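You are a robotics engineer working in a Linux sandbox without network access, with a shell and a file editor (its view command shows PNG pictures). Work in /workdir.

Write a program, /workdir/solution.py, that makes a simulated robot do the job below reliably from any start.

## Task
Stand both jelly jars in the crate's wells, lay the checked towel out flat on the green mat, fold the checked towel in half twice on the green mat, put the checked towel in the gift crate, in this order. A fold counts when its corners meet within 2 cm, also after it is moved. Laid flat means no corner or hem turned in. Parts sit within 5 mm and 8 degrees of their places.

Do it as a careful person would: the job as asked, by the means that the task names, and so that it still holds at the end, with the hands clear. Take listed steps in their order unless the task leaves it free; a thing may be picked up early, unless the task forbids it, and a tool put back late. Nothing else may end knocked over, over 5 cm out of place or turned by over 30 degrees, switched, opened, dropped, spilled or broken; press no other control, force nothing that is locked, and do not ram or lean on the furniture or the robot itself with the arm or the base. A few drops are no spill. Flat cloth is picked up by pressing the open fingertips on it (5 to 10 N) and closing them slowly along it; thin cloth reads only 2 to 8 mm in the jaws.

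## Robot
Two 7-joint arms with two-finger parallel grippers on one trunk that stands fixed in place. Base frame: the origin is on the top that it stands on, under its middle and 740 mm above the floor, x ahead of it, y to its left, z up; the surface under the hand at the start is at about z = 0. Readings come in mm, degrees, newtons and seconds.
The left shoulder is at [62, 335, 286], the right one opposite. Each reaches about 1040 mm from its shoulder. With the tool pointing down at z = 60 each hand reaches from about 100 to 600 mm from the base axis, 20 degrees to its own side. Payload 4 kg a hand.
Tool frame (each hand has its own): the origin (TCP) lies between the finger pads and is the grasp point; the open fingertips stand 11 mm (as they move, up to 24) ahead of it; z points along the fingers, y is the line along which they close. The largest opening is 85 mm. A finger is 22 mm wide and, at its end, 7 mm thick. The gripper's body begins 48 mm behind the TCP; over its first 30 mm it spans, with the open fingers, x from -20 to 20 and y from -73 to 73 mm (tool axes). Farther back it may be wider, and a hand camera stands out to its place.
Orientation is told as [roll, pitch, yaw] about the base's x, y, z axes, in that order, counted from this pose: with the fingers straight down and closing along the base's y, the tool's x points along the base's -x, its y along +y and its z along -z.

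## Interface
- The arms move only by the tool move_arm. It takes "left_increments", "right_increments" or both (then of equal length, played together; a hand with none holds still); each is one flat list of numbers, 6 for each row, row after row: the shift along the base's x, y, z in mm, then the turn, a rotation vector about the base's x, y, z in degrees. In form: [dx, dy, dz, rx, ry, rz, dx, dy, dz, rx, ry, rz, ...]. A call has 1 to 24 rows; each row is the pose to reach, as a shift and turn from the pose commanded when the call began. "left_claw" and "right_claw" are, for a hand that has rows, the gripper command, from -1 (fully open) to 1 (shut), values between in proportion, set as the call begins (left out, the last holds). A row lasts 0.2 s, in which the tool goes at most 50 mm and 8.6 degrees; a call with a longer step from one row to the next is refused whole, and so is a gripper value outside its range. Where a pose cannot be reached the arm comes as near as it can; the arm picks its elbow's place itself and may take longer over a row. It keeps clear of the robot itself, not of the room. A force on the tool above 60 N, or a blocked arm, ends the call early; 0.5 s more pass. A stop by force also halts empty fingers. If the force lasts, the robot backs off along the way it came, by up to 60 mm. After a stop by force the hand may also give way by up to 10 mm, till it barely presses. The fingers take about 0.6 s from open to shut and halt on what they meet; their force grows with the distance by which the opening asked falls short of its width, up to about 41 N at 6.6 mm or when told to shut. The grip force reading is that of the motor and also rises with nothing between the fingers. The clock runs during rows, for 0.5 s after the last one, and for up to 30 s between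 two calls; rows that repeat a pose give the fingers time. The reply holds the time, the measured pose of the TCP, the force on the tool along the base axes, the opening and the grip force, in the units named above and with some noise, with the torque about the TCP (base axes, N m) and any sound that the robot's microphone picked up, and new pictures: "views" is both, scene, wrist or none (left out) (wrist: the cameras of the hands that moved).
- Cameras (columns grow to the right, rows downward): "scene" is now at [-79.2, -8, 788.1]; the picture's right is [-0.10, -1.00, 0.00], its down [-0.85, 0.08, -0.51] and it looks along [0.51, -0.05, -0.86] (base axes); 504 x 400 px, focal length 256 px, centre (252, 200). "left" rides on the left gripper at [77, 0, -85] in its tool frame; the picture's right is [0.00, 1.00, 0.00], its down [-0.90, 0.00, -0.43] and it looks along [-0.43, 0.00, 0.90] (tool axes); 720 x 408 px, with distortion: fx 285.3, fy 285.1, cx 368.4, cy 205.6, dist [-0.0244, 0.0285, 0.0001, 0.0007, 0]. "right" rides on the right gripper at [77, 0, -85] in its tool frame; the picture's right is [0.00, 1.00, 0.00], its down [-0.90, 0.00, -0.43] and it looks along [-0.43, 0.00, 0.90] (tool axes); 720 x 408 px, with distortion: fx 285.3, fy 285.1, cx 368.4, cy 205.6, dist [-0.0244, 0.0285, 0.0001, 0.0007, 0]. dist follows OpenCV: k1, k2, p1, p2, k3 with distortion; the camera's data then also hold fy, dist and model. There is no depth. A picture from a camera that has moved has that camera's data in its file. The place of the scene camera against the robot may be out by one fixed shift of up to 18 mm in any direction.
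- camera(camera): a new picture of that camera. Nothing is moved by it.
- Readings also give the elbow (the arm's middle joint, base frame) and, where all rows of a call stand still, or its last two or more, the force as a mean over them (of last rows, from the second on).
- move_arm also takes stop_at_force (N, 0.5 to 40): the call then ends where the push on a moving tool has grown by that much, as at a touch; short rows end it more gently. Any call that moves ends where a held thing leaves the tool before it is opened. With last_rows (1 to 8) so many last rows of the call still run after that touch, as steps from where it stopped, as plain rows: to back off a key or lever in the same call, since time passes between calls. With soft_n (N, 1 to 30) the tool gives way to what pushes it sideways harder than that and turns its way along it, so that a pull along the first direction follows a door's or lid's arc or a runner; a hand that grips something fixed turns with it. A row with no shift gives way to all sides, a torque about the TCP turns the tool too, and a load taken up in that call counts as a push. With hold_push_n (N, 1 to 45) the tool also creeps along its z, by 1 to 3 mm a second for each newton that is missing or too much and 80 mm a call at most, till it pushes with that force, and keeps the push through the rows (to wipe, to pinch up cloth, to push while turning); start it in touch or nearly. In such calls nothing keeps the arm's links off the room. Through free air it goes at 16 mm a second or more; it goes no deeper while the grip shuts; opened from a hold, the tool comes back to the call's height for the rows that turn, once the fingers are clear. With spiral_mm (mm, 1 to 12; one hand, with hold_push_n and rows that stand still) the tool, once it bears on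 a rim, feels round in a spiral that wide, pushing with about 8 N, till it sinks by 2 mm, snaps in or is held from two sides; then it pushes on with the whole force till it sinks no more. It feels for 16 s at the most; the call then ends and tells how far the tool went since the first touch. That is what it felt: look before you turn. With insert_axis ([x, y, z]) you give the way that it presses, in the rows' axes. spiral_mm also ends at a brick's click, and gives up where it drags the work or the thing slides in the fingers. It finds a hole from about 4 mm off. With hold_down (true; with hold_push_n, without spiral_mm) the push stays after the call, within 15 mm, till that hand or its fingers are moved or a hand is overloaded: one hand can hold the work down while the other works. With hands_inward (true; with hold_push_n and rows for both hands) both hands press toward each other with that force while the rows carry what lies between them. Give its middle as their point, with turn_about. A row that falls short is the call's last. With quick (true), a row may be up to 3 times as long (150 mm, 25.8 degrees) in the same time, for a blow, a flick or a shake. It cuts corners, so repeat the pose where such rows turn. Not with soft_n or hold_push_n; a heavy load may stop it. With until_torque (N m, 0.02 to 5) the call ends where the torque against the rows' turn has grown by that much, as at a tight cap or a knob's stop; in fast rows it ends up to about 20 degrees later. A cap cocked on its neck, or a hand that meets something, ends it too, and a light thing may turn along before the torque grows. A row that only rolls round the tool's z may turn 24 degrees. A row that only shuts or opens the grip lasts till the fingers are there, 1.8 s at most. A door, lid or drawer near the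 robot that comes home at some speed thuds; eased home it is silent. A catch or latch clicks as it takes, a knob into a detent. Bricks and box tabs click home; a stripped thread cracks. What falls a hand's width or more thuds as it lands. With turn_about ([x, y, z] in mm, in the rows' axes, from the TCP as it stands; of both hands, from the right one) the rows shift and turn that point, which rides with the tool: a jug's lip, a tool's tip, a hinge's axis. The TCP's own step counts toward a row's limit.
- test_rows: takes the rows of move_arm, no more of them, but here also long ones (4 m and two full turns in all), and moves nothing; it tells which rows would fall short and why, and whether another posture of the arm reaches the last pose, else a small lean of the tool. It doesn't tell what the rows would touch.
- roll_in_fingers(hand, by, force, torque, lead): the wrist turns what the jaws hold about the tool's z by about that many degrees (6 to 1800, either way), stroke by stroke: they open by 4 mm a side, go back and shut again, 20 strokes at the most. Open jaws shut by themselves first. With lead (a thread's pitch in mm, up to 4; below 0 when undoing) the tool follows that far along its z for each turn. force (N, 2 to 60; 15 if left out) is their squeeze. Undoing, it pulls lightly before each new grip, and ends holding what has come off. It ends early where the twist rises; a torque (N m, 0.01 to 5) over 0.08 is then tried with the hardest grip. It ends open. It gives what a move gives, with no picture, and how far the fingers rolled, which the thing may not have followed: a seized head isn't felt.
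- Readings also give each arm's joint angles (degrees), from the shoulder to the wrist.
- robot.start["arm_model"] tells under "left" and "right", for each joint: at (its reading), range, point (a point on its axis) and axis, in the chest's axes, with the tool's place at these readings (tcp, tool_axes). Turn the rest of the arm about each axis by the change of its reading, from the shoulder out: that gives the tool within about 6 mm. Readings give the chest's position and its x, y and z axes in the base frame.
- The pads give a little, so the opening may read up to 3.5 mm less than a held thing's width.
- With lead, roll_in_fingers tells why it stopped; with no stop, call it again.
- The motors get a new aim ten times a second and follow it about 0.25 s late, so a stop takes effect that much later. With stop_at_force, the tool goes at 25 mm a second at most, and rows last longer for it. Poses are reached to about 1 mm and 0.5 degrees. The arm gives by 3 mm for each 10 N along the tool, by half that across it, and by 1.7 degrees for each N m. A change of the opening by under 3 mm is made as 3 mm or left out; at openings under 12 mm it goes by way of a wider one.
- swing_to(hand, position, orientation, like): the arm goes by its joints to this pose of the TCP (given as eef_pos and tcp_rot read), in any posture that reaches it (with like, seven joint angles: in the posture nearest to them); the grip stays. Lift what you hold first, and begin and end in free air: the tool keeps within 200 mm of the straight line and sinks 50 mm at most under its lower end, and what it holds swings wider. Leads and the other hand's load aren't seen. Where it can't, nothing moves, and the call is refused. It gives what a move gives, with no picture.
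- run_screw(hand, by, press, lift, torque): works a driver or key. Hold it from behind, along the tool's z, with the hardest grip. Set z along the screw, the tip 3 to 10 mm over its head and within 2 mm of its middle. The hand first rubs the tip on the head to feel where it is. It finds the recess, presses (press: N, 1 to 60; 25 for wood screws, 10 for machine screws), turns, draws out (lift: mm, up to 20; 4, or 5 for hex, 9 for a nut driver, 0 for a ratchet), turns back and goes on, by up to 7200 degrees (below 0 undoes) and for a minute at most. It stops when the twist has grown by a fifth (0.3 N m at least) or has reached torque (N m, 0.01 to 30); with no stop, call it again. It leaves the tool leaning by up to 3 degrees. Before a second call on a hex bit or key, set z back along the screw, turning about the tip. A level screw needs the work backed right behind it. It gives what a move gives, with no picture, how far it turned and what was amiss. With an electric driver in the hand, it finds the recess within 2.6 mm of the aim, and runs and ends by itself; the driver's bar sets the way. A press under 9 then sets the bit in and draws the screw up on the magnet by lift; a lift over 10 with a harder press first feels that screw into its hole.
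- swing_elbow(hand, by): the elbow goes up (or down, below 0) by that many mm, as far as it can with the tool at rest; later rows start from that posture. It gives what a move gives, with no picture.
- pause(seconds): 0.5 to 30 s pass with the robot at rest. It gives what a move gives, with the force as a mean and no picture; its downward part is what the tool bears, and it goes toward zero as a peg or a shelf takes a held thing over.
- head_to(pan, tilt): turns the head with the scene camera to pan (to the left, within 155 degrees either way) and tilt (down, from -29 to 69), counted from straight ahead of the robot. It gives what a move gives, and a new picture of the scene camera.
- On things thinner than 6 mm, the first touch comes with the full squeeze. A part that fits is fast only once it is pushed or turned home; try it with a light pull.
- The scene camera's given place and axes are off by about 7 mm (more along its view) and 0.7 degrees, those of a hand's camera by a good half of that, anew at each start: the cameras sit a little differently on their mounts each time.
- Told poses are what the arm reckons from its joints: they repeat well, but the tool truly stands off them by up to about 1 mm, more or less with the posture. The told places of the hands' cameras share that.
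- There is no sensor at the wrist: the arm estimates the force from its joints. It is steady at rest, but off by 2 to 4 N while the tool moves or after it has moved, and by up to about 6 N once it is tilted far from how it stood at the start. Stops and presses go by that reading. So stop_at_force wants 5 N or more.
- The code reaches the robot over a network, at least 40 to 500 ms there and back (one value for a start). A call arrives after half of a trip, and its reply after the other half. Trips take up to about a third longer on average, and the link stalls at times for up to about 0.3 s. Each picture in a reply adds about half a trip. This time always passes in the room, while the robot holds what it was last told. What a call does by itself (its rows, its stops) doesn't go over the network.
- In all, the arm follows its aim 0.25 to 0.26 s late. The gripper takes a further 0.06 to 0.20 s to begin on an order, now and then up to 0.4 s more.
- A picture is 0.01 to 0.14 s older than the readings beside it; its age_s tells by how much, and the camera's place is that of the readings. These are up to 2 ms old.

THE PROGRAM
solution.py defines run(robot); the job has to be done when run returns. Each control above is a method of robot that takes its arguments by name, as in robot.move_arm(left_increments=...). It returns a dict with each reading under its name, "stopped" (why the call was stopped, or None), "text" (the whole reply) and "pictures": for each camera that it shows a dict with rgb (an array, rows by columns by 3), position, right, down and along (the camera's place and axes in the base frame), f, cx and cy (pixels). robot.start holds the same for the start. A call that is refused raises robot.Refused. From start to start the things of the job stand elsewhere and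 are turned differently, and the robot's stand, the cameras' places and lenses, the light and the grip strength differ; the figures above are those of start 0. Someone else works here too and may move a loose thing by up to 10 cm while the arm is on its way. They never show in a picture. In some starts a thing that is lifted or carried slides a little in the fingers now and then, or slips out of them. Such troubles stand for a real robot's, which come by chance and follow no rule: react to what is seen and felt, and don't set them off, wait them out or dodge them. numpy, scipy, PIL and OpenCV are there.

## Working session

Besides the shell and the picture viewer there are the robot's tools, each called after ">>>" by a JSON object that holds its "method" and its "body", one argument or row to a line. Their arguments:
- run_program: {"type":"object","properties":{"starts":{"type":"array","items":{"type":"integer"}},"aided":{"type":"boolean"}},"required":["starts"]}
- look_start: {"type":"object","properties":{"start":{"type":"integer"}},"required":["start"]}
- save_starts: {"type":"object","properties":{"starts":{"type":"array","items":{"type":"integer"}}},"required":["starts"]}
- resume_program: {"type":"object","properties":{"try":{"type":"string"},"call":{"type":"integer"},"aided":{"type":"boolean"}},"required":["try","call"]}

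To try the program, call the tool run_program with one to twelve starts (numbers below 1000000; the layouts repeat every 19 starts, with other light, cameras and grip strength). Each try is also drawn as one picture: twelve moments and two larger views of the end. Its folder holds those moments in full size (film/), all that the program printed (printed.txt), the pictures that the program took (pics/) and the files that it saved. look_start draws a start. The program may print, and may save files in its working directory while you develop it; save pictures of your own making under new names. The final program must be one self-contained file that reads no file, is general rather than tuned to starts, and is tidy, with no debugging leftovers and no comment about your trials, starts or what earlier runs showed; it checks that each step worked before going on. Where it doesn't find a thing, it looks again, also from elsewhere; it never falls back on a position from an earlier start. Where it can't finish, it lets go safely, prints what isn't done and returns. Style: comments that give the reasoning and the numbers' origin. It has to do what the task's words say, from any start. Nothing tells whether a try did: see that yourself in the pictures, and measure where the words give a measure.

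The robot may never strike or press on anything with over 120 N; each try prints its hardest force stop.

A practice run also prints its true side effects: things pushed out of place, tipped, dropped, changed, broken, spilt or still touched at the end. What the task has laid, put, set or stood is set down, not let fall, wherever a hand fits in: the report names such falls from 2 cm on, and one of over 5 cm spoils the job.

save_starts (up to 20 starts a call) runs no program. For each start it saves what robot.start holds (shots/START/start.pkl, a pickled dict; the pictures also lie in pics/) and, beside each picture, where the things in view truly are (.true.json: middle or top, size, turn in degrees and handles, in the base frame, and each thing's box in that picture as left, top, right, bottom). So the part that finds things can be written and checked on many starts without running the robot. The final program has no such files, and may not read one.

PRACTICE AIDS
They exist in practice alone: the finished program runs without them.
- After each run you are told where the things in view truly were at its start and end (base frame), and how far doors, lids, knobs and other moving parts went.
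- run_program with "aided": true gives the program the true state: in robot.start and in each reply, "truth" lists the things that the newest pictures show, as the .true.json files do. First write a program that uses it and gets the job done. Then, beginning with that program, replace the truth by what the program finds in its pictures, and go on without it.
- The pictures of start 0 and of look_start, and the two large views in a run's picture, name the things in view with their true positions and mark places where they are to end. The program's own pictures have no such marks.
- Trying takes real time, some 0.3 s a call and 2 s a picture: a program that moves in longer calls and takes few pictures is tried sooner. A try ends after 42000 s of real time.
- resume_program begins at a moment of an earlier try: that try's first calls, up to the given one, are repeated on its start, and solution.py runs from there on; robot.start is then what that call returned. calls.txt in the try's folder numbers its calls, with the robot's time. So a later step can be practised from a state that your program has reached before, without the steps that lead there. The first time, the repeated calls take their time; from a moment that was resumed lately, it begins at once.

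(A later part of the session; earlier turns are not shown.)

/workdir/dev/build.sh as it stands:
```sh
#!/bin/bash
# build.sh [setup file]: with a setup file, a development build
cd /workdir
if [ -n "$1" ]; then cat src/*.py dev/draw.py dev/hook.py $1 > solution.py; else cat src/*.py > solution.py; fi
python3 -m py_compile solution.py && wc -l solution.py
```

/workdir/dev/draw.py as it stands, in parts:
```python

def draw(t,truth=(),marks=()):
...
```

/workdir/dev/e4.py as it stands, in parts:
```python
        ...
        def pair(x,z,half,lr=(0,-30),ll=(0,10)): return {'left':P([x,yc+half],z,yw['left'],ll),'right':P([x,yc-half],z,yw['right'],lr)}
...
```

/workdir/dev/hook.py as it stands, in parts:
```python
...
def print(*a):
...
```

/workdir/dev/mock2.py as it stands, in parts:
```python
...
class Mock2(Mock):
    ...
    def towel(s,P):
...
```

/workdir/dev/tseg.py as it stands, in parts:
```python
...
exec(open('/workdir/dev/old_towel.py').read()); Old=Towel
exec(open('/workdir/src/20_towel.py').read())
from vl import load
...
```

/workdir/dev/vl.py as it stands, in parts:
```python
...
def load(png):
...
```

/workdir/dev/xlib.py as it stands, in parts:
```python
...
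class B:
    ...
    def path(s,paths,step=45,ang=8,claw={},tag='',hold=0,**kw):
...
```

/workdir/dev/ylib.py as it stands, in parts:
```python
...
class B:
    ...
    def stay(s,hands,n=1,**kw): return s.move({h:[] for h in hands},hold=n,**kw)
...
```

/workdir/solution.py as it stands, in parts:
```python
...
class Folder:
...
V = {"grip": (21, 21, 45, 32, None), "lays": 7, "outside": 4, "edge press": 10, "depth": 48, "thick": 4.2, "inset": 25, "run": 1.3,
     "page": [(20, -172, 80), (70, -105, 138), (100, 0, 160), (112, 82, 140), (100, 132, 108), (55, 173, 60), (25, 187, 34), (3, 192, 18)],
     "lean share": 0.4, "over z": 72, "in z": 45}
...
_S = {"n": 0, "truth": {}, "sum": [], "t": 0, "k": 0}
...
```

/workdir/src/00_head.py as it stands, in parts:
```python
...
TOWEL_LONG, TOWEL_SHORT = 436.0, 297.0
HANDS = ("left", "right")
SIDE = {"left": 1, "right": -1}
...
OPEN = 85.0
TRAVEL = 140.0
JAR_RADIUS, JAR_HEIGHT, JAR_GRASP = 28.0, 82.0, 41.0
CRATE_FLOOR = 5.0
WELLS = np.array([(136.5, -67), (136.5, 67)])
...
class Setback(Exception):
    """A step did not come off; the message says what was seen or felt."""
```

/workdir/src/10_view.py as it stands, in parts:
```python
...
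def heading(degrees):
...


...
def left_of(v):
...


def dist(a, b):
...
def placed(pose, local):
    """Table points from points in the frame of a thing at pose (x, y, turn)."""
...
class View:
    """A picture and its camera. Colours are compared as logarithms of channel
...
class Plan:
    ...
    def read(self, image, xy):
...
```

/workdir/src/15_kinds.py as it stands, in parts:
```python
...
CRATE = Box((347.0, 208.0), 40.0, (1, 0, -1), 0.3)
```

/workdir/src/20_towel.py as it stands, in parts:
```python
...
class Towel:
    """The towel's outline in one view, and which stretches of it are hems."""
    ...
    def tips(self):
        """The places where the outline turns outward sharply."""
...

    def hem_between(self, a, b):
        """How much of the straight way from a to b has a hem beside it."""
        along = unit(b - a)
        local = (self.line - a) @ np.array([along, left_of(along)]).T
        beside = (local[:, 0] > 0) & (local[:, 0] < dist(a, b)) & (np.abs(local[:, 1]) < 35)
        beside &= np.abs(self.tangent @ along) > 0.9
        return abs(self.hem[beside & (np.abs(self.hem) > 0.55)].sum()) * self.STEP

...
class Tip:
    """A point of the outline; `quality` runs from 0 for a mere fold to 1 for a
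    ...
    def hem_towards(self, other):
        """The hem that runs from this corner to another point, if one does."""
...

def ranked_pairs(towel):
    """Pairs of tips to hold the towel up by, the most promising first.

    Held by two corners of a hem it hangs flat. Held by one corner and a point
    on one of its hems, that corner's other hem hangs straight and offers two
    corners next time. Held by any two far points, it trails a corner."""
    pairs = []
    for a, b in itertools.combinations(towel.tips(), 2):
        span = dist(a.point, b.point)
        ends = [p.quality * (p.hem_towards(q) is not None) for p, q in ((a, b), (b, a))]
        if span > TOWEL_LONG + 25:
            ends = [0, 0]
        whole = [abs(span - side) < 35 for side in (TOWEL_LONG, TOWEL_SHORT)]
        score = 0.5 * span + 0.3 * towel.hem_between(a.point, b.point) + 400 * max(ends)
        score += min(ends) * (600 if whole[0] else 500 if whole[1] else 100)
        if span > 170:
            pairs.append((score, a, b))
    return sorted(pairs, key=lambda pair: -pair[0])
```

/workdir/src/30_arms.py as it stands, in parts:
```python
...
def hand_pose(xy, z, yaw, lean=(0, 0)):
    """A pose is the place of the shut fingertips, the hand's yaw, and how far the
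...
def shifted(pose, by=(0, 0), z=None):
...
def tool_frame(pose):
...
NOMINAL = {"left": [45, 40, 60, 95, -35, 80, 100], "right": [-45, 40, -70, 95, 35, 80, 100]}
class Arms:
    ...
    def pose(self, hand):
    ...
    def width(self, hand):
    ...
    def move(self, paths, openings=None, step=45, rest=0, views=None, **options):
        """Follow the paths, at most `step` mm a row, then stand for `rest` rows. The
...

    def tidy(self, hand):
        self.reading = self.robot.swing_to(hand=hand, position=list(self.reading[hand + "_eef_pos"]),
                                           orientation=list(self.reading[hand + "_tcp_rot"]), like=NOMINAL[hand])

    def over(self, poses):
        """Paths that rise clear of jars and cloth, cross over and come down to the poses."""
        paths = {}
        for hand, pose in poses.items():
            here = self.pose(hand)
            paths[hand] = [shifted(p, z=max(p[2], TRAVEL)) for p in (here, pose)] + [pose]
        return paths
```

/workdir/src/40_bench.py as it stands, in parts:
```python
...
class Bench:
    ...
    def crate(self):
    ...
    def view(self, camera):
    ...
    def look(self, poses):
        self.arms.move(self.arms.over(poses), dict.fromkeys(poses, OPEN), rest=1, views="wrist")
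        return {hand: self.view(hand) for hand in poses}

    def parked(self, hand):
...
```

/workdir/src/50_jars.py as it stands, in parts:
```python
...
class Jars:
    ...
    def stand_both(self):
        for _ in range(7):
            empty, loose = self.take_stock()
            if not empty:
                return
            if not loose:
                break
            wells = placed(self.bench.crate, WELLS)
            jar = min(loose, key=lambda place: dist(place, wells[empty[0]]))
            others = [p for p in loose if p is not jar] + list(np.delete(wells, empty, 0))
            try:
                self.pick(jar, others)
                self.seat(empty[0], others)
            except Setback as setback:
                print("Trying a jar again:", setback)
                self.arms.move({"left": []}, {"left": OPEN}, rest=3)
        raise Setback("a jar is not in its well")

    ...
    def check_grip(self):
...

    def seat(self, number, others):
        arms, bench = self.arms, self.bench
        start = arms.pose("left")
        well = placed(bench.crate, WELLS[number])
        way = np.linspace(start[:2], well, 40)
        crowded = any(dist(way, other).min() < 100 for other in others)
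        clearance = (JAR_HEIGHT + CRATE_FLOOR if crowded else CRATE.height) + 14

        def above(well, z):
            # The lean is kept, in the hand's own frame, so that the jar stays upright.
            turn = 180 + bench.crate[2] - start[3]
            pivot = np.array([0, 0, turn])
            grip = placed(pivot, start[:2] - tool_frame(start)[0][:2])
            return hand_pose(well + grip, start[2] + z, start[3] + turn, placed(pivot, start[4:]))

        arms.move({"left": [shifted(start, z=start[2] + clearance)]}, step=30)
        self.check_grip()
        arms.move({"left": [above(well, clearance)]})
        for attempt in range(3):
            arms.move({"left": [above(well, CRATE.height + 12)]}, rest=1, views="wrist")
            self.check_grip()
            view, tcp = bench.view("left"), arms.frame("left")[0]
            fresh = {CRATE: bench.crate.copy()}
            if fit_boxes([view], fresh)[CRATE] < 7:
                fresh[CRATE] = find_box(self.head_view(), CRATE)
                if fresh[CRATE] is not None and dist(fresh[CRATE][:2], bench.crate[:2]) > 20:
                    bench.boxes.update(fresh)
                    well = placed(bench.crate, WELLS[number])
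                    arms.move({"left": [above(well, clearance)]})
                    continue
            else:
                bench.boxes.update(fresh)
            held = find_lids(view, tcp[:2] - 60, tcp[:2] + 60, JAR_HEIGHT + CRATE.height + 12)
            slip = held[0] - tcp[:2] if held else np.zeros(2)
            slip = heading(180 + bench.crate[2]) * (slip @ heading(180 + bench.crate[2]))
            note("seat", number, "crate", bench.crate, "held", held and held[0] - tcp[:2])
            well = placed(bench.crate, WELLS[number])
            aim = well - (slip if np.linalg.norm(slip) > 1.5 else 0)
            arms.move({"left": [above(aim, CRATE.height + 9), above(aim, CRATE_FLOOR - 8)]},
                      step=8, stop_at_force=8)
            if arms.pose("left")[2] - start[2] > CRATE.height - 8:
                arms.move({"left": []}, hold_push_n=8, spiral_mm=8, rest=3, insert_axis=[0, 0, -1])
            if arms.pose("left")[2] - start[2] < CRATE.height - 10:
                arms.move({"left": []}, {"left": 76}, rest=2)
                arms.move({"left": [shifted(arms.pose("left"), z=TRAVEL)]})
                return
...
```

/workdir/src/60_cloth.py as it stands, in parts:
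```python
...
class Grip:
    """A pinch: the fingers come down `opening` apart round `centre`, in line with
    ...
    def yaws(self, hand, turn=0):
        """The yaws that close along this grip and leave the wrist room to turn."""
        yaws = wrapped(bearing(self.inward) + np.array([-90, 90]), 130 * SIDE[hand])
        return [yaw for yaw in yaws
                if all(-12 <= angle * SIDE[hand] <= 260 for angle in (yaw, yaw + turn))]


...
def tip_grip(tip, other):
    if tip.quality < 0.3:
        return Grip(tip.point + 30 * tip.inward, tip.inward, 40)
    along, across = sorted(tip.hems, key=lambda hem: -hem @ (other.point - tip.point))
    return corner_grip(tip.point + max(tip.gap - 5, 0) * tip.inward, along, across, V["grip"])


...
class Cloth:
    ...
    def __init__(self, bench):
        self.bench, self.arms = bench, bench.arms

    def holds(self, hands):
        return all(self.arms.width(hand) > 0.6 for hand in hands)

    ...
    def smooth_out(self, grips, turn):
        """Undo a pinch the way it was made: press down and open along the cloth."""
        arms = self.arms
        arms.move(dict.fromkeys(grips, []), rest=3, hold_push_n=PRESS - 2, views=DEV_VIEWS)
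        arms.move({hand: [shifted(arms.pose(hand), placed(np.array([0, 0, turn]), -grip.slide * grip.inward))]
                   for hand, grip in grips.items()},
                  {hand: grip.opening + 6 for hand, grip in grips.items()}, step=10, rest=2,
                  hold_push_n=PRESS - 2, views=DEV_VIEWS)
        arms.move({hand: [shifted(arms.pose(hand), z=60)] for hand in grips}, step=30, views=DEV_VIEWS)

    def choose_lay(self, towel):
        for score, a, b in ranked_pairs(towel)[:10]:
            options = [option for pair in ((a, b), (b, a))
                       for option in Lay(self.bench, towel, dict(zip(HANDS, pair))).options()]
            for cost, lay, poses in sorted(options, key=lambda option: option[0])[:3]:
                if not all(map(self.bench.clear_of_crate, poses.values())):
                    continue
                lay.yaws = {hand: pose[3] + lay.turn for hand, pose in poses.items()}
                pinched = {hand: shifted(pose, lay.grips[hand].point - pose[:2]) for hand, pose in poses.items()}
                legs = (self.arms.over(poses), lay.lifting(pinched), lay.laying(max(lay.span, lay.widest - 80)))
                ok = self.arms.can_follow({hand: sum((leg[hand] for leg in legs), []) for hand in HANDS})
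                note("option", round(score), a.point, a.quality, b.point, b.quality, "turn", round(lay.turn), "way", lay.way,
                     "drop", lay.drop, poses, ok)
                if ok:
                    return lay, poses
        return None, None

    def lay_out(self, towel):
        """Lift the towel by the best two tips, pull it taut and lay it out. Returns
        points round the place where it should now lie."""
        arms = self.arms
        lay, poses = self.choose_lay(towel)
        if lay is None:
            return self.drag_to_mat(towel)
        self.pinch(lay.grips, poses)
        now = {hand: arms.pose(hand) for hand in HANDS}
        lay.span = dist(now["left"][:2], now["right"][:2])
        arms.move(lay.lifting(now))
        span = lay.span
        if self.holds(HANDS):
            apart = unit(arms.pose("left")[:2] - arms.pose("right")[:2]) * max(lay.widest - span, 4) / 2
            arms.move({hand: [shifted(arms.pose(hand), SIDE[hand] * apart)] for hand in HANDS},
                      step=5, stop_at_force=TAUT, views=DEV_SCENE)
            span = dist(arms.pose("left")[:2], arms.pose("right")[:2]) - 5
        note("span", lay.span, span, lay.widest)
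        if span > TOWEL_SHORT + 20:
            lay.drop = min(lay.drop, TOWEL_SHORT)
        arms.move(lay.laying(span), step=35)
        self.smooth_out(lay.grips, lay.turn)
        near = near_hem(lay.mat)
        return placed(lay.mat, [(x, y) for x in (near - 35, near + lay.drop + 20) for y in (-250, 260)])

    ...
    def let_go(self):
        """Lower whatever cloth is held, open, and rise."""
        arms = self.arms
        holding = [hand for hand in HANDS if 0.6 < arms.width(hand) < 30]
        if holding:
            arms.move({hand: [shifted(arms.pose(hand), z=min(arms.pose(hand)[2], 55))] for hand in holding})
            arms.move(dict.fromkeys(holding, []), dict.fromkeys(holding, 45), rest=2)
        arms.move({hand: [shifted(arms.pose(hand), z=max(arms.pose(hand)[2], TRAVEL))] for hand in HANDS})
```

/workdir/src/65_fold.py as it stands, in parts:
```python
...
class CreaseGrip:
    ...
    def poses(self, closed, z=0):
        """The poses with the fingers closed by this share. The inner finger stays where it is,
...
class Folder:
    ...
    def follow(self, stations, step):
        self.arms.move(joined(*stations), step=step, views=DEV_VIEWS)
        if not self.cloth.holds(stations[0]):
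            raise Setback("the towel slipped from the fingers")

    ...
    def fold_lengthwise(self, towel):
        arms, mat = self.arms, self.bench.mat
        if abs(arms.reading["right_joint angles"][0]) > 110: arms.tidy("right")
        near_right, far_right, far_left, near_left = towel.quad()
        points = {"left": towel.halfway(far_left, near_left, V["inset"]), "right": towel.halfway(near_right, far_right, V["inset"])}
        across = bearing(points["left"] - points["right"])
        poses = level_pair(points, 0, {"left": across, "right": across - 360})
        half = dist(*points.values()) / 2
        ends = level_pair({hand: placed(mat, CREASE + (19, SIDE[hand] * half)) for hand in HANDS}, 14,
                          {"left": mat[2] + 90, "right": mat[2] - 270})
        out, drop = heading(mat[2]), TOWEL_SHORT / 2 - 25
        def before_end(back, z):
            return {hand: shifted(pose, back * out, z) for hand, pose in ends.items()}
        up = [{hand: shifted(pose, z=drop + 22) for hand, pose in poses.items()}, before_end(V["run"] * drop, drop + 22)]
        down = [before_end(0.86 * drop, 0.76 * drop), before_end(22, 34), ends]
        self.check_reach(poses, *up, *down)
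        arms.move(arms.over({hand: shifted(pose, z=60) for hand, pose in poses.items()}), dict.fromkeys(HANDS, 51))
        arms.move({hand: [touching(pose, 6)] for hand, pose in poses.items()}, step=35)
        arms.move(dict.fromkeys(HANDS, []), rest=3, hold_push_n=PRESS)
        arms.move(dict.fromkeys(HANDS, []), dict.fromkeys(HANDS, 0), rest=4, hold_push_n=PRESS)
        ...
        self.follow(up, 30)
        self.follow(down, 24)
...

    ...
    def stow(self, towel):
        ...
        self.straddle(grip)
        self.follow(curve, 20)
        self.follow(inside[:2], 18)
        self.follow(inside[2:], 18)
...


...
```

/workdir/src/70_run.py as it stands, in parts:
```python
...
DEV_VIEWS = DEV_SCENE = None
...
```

View /workdir/view/a.png

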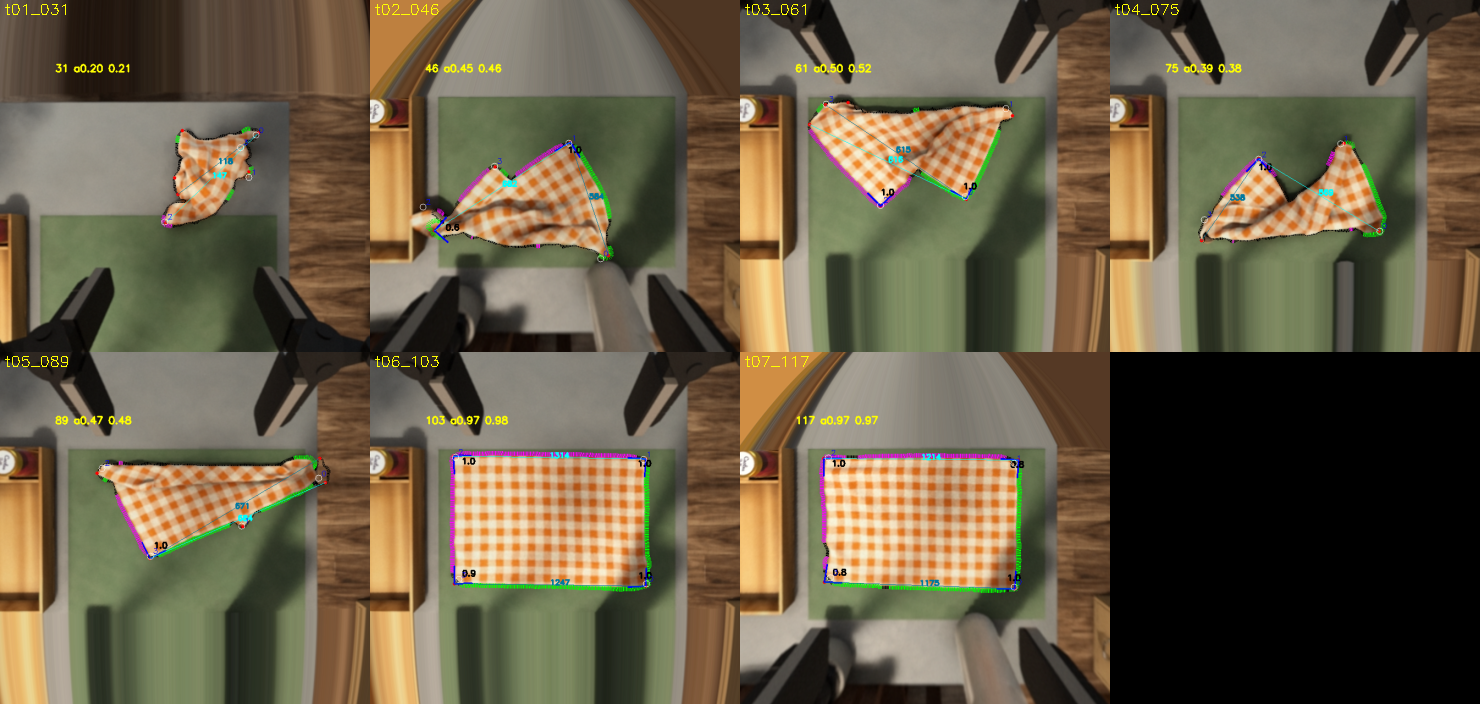

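```bash
cd /workdir; cp -r src dev/src_031; python3 - <<'EOF'
import re
s=open('src/50_jars.py').read()
i=s.index("    def seat(self")
s=s[:i]+'''    def seat(self, number, others):
        arms, bench = self.arms, self.bench
        start = arms.pose("left")
        well = placed(bench.crate, WELLS[number])
        way = np.linspace(start[:2], well, 40)
        crowded = any(dist(way, other).min() < 100 for other in others)
        clearance = (JAR_HEIGHT + CRATE_FLOOR if crowded else CRATE.height) + 14

        def above(place, z):
            # The lean is kept, in the hand's own frame, so that the jar stays upright.
            turn = 180 + bench.crate[2] - start[3]
            pivot = np.array([0, 0, turn])
            grip = placed(pivot, start[:2] - tool_frame(start)[0][:2])
            return hand_pose(place + grip, start[2] + z, start[3] + turn, placed(pivot, start[4:]))

        arms.move({"left": [shifted(start, z=start[2] + clearance)]}, step=30)
        self.check_grip()
        arms.move({"left": [above(well, clearance)]}, step=35)
        # The jaws centre the jar across the well, but along the fingers it may sit askew.
        for nudge in (0, -3.5, 3.5):
            self.check_grip()
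            aim = well + nudge * heading(bench.crate[2])
            arms.move({"left": [above(aim, CRATE.height + 12)]}, rest=1)
            arms.move({"left": [above(aim, CRATE_FLOOR - 8)]}, step=8, stop_at_force=8)
            if arms.pose("left")[2] - start[2] < (CRATE.height + CRATE_FLOOR) / 2:
                return
            arms.move({"left": [above(aim, CRATE.height + 12)]})
        arms.move({"left": [above(well, clearance), shifted(start, z=start[2] + clearance)]})
        raise Setback("the jar does not go into its well")

    def let_go(self):
        """Stand a jar that is still held on whatever is below it, open, and rise."""
        arms = self.arms
        if abs(arms.width("left") - 2 * JAR_RADIUS) < 6 and arms.pose("left")[2] > JAR_GRASP + CRATE_FLOOR + 3:
            arms.try_move({"left": [shifted(arms.pose("left"), z=JAR_GRASP - 4)]}, step=8, stop_at_force=8)
        arms.try_move({"left": []}, {"left": 78}, rest=2)
        arms.try_move({"left": [shifted(arms.pose("left"), z=TRAVEL)]})
'''
s=s.replace('''                print("Trying a jar again:", setback)
                self.arms.move({"left": []}, {"left": OPEN}, rest=3)
''','''                print("Trying a jar again:", setback)
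            self.let_go()
''')
open('src/50_jars.py','w').write(s)

s=open('src/30_arms.py').read()
i=s.index("    def tidy(self"); j=s.index("    def over(self")
s=s[:i]+'''    def try_move(self, *args, **options):
        """For the way out of a setback, where a further stop is no reason to stay."""
        try:
            self.move(*args, **options)
        except (Setback, self.robot.Refused) as setback:
            print("Backing off:", setback)

    def unwind(self):
        """An arm that has drifted round its own foot reaches little; swing it back, hand in place."""
        for hand in HANDS:
            if abs(self.reading[hand + "_joint angles"][0]) > 110:
                try:
                    self.reading = self.robot.swing_to(
                        hand=hand, position=list(self.reading[hand + "_eef_pos"]),
                        orientation=list(self.reading[hand + "_tcp_rot"]), like=NOMINAL[hand])
                except self.robot.Refused:
                    pass

'''+s[j:]
open('src/30_arms.py','w').write(s)

s=open('src/40_bench.py').read()
s=s.replace('''        return {hand: self.view(hand) for hand in poses}
''','''        views = {hand: self.view(hand) for hand in poses}
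        self.arms.unwind()
        return views
''')
open('src/40_bench.py','w').write(s)

s=open('src/65_fold.py').read()
s=s.replace('''        if abs(arms.reading["right_joint angles"][0]) > 110: arms.tidy("right")\n''','')
s=s.replace("        self.follow(curve, 20)\n","        self.follow(curve[:2], 20)\n        self.follow(curve[2:], 20)\n")
open('src/65_fold.py','w').write(s)

s=open('src/20_towel.py').read()
s=s.replace('''    def hem_between(self, a, b):''','''    def hem_ends(self):
        """Points 16 mm short of where a hem leaves the outline; gaps of 20 mm are bridged."""
        found = []
        for sign in (1, -1):
            hem = ndimage.maximum_filter1d(sign * self.hem > 0.55, 11, mode="wrap")
            hem = ndimage.minimum_filter1d(hem, 11 + 16, mode="wrap")
            found += [Tip(self.line[i], left_of(self.tangent[i]))
                      for i in np.flatnonzero(hem != np.roll(hem, 1))]
        return found

    def hem_between(self, a, b):''')
i=s.index("def ranked_pairs")
s=s[:i]+'''def ranked_pairs(towel):
    """Pairs of places to hold the towel up by, the most promising first.

    Held by two corners of a hem it hangs flat. Held by one corner and a point
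    on one of its hems, that corner's other hem hangs straight and offers two
    corners next time. Held by any two far points, it trails a corner. A hem
    that is not in sight all the way may have a flap on it, which stays draped over it."""
    pairs = []
    for a, b in itertools.combinations(towel.tips() + towel.hem_ends(), 2):
        span = dist(a.point, b.point)
        if span < 150:
            continue
        ends = [p.quality * (p.hem_towards(q) is not None) for p, q in ((a, b), (b, a))]
        if span > TOWEL_LONG + 25:
            ends = [0, 0]
        whole = [abs(span - side) < 35 for side in (TOWEL_LONG, TOWEL_SHORT)]
        uncovered = min(towel.hem_between(a.point, b.point) / (span - 50), 1) ** 2
        worth = 400 * max(ends) + min(ends) * (700 if whole[0] else 500 if whole[1] else 100)
        score = span * (0.4 + 0.8 * uncovered) + worth * (0.3 + 0.7 * uncovered)
        pairs.append((score, a, b))
    return sorted(pairs, key=lambda pair: -pair[0])

'''
open('src/20_towel.py','w').write(s)

s=open('src/60_cloth.py').read()
s=s.replace("if all(-12 <= angle * SIDE[hand] <= 260 for","if all(-12 <= angle * SIDE[hand] <= 285 for")
s=s.replace("return Grip(tip.point + 30 * tip.inward, tip.inward, 40)\n    along","return Grip(tip.point + 31 * tip.inward, tip.inward, 44)\n    along")
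s=s.replace('''        self.bench, self.arms = bench, bench.arms

    def holds''','''        self.bench, self.arms = bench, bench.arms
        self.tried = []

    def holds''')
s=s.replace('''        for score, a, b in ranked_pairs(towel)[:10]:
''','''        pairs = [(score, a, b) for score, a, b in ranked_pairs(towel) if not any(
            dist(np.sort([a.point, b.point], 0), failed).max() < 25 for failed in self.tried)]
        for score, a, b in pairs[:16]:
''')
s=s.replace("[:3]:\n                if not all(map","[:4]:\n                if not all(map")
s=s.replace('''                if ok:
                    return lay, poses''','''                if ok:
                    self.tried.append(np.sort([a.point, b.point], 0))
                    return lay, poses''')
s=s.replace('''        self.smooth_out(lay.grips, lay.turn)
''','''        self.smooth_out(lay.grips, lay.turn)
        self.tried.clear()
''')
s=s.replace('''            arms.move({hand: [shifted(arms.pose(hand), z=min(arms.pose(hand)[2], 55))] for hand in holding})
            arms.move(dict.fromkeys(holding, []), dict.fromkeys(holding, 45), rest=2)
        arms.move({''','''            arms.try_move({hand: [shifted(arms.pose(hand), z=np.clip(arms.pose(hand)[2], 20, 55))] for hand in holding})
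            arms.try_move(dict.fromkeys(holding, []), dict.fromkeys(holding, 45), rest=2)
        arms.try_move({''')
s=s.replace(", views=DEV_VIEWS","")
s=s.replace("arms.move({hand: [shifted(arms.pose(hand), z=60)] for hand in grips}, step=30)","arms.move({hand: [shifted(arms.pose(hand), z=60)] for hand in grips}, step=30, views=DEV_VIEWS)")
s=s.replace('''a.point, a.quality, b.point, b.quality, "turn", round(lay.turn), "way", lay.way,
                     "drop", lay.drop, poses, ok)''','''a.point.round(), round(a.quality, 1), b.point.round(), round(b.quality, 1), "turn", round(lay.turn), "way", lay.way,
                     "drop", lay.drop, "yaws", [round(p[3]) for p in poses.values()], ok)''')
open('src/60_cloth.py','w').write(s)
EOF
cat dev/ttow.py | head -30; cat dev/mock2.py | head -40
```

```text
import sys,time,json,glob; sys.path.insert(0,'/workdir/dev')
exec(''.join(open(f).read() for f in sorted(glob.glob('/workdir/src/[012]*.py'))))
from vl import load
exec(open('/workdir/dev/draw.py').read())
np.set_printoptions(precision=2,suppress=True,linewidth=200)
fs=sorted(glob.glob('/workdir/runs/005_start*/*flat*_right.png')); ims=[]
for f in fs:
    p,T=load(f); v=View(p,'right'); M=np.array(T['green mat']['top'][:2]); c=T.get('gift crate',{'centre':M+[18,405],'yaw':90})
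    t0=time.time(); t=Towel(v,M+[40,0],3,[(np.r_[c['centre'][:2],c['yaw']-90],(380,260))]); dt=time.time()-t0
    im=draw(t,T.get('checked towel',{}).get('own_corners',[]))[130:500,90:580].copy()
    cv2.putText(im,f.split('runs/')[1][4:-10]+f' {t.area/436/297:.2f} {T["checked towel"]["lies_open"]} {dt:.1f}s',(4,14),0,.45,(0,255,255)); ims.append(im)
while len(ims)%20: ims.append(ims[0]*0)
for n in range(0,len(ims),20): cv2.imwrite(f'/workdir/view/t{n//20}.png',np.vstack([np.hstack(ims[i:i+4]) for i in range(n,n+20,4)]))
import sys; sys.path.insert(0,'/workdir/dev'); from mock import *
import cv2
def rot(a): a=np.radians(a); return np.array([[np.cos(a),-np.sin(a)],[np.sin(a),np.cos(a)]])
class Mock2(Mock):
    def __init__(s,k,script):
        super().__init__(k); T=s.start['truth']
        s.M=np.array([t for t in T if 'mat' in t['name']][0]['top'][:2]); s.C=s.M+[18,405]
        s.J=[np.array([*t['centre'][:2],82.]) for t in T if 'jar' in t['name']]; s.held=None
        s.heap=np.array([t for t in T if 'towel' in t['name']][0]['corners'])[:,:2]; s.script=script; s.stage=0; s.cloth=False
        s.hook=Mock2.after
    def towel(s,P):
        if s.stage==0:
            m=np.array([cv2.pointPolygonTest(s.heap.astype(np.float32),(0,0),False)]); img=np.zeros((400,400),np.uint8)
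            cv2.fillPoly(img,[((s.heap+[0,800])/3).astype(np.int32)],1); i=np.clip(((P+[0,800])/3).astype(int),0,399)
            return img[i[...,1],i[...,0]]>0,P@rot(33)
        c,a,size=s.script[min(s.stage,len(s.script))-1]; L=(P-s.M-c)@rot(a)+np.array(size)/2
        return ((L>0)&(L<size)).all(-1),np.minimum(L,size-L)
    def render(s,st,h):
        p=dict(s.start['pictures'][h])
        if h=='scene': return p
        R=Rot.from_euler('xyz',st[h+'_tcp_rot'],degrees=True).as_matrix()@R0
        p['position']=np.array(st[h+'_eef_pos'])+R@[77,0,-85]
        for k,v in(('right',[0,1,0]),('down',[-.9026,0,-.4305]),('along',[-.4305,0,.9026])): p[k]=R@v
        p['dist']=[0]*5; u,v=np.meshgrid(np.arange(720),np.arange(408))
        ray=((u-p['cx'])/p['f'])[...,None]*p['right']+((v-p['cy'])/p['fy'])[...,None]*p['down']+p['along']
        at=lambda z:p['position'][:2]+ray[...,:2]*((z-p['position'][2])/np.minimum(ray[...,2:],-.01))
        im=np.zeros((408,720,3))+130
        im[(np.abs(at(2)-s.M)<[195,270]).all(-1)]=(100,135,85)
        im[(np.abs(at(40)-s.C)<[173.5,104]).all(-1)]=(220,160,95)
        m,L=s.towel(at(3)); d=((L-22.7)%36<18).sum(-1)
        im[m]=np.array([(245,230,200),(245,190,140),(240,140,50)])[d[m]]
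        for j in s.J:
            r=np.linalg.norm(at(j[2])-j[:2],axis=-1); im[r<25.5]=(200,150,50); im[r<21]=(245,240,230)
        p['rgb']=cv2.GaussianBlur(im,(0,0),.7).astype(np.uint8); return p
    def after(s,st,k):
        for h in('left','right'):
            if h+'_increments' not in k: continue
            P=np.array(st[h+'_eef_pos'])
            if k.get(h+'_claw')==1:
                near=[j for j in s.J if np.linalg.norm(j[:2]-P[:2])<10]
```

```bash
cd /workdir; cat > dev/trank.py <<'EOF'
import sys,time,json,glob; sys.path.insert(0,'/workdir/dev')
exec(''.join(open(f).read() for f in sorted(glob.glob('/workdir/src/[012]*.py'))))
from vl import load
exec(open('/workdir/dev/draw.py').read())
ims=[]
for f in sys.argv[1:]:
    p,T=load(f); v=View(p,'right'); M=np.array(T['green mat']['top'][:2]); c=T.get('gift crate',{'centre':M+[18,405],'yaw':90})
    t=Towel(v,M+[40,0],3,[(np.r_[c['centre'][:2],c['yaw']-90],(380,260))])
    im=draw(t,T.get('checked towel',{}).get('own_corners',[]))[110:500,90:580].copy()
    r=ranked_pairs(t) if t.area else []
    if r:
        px=lambda xy:(lambda i:(int(640-1-i[1])+32-90,int(640-1-i[0])-110))(np.round((np.array(xy[:2])-t.plan.low)/t.plan.step).astype(int))
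        cv2.line(im,px(r[0][1].point),px(r[0][2].point),(255,255,0),3)
    cv2.putText(im,f.split('runs/')[1][4:17]+f' {t.area/436/297:.2f}',(4,18),0,.6,(0,255,255),2); ims.append(cv2.resize(im,None,fx=.62,fy=.62,interpolation=cv2.INTER_AREA))
while len(ims)%5: ims.append(ims[0]*0)
cv2.imwrite('/workdir/view/a.png',np.vstack([np.hstack(ims[i:i+5]) for i in range(0,len(ims),5)]))
EOF
python3 dev/trank.py $(ls runs/005_start*/*flat*_right.png | head -21) runs/006_start5/p0{46,61,75,89}_look_right.png
```

```text
(no output)
```

View /workdir/view/a.png

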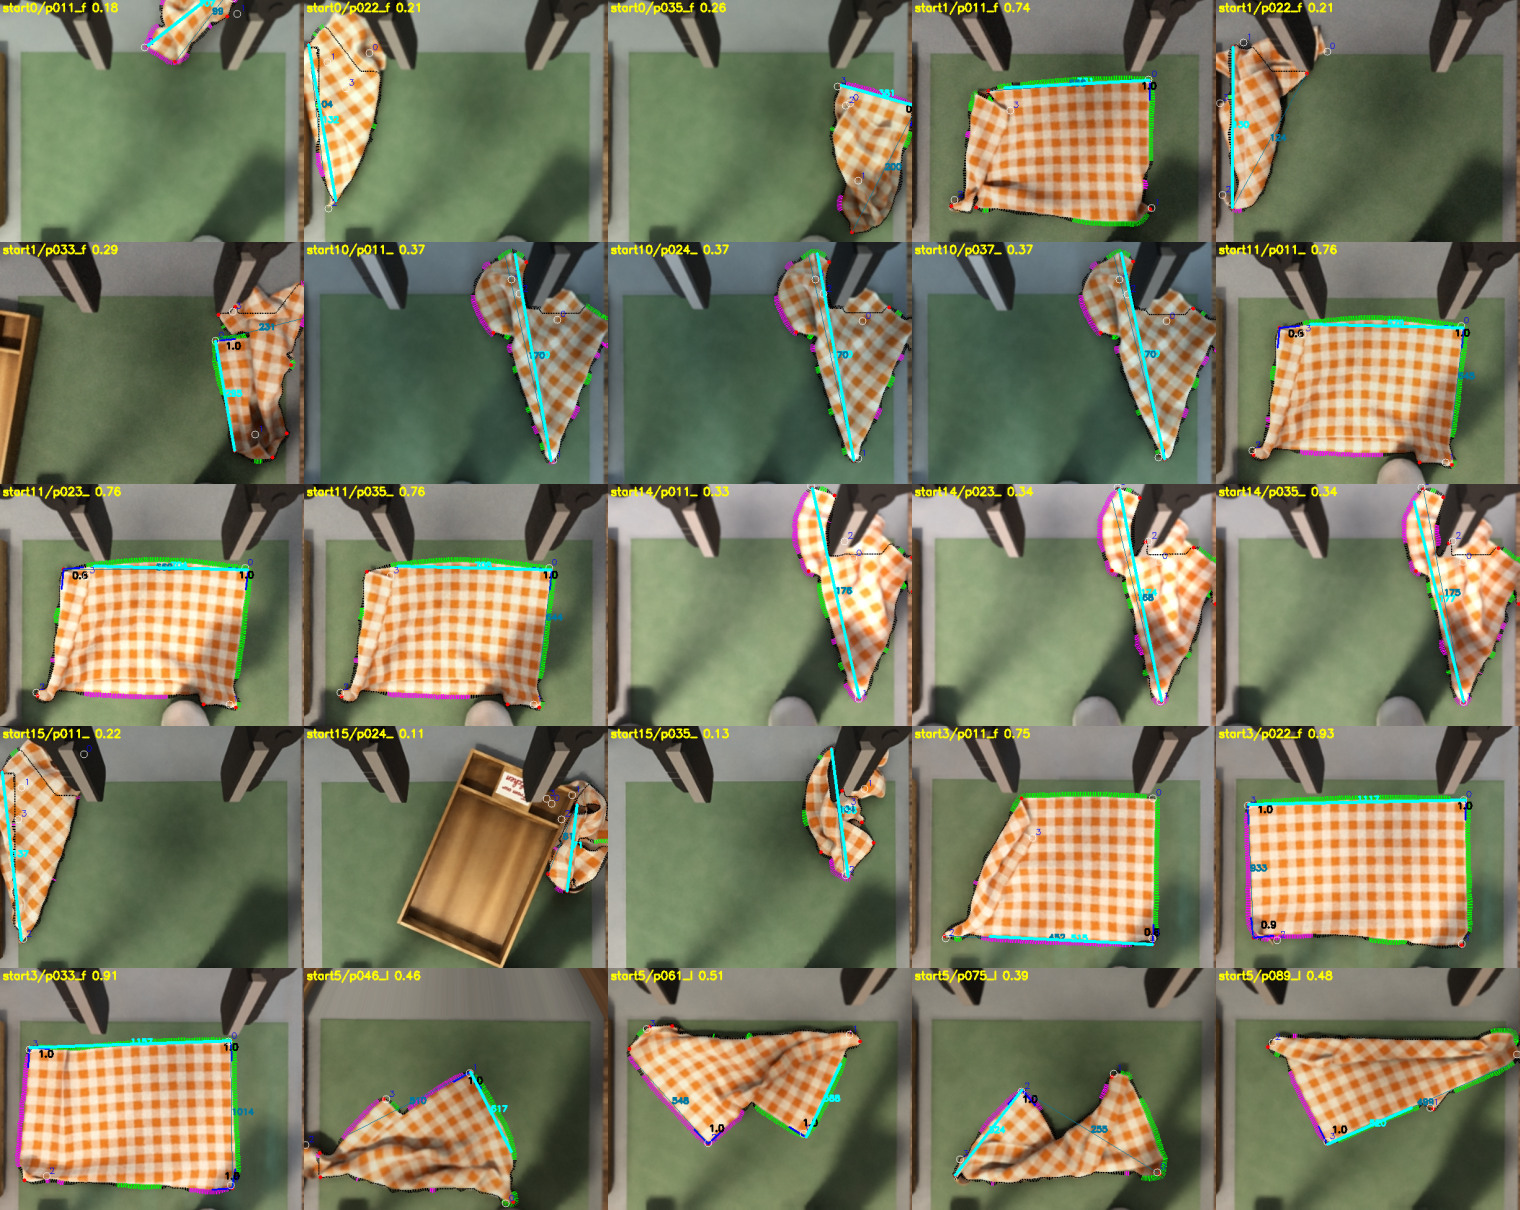

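```bash
cd /workdir; sed -i 's|/ (span - 50), 1) \*\* 2|/ (0.85 * span - 25), 1) ** 2|' src/20_towel.py; cat > dev/b1.py <<'EOF'
def setup(k):
    global DEV_VIEWS, DEV_SCENE
    DEV_VIEWS, DEV_SCENE = "wrist", "scene"
    V["lays"] = 10
    if k in (0, 2, 4, 7, 10, 14): V["page"][-1] = (11, 192, 18); V["page"][-2] = (31, 187, 34)
    _S["sum"].append(f"k{k} page {V['page'][-1][0]}")
_stow = Folder.stow
def stow(self, towel):
    _stow(self, towel); c = np.array(_S["truth"]["checked towel"]["own_corners"], float); _S["sum"].append(f"END {dist(c[:, None], c).max():.0f}")
Folder.stow = stow
EOF
dev/build.sh dev/b1.py; python3 -m pyflakes solution.py 2>/dev/null | head
```

```text
1516 solution.py
```

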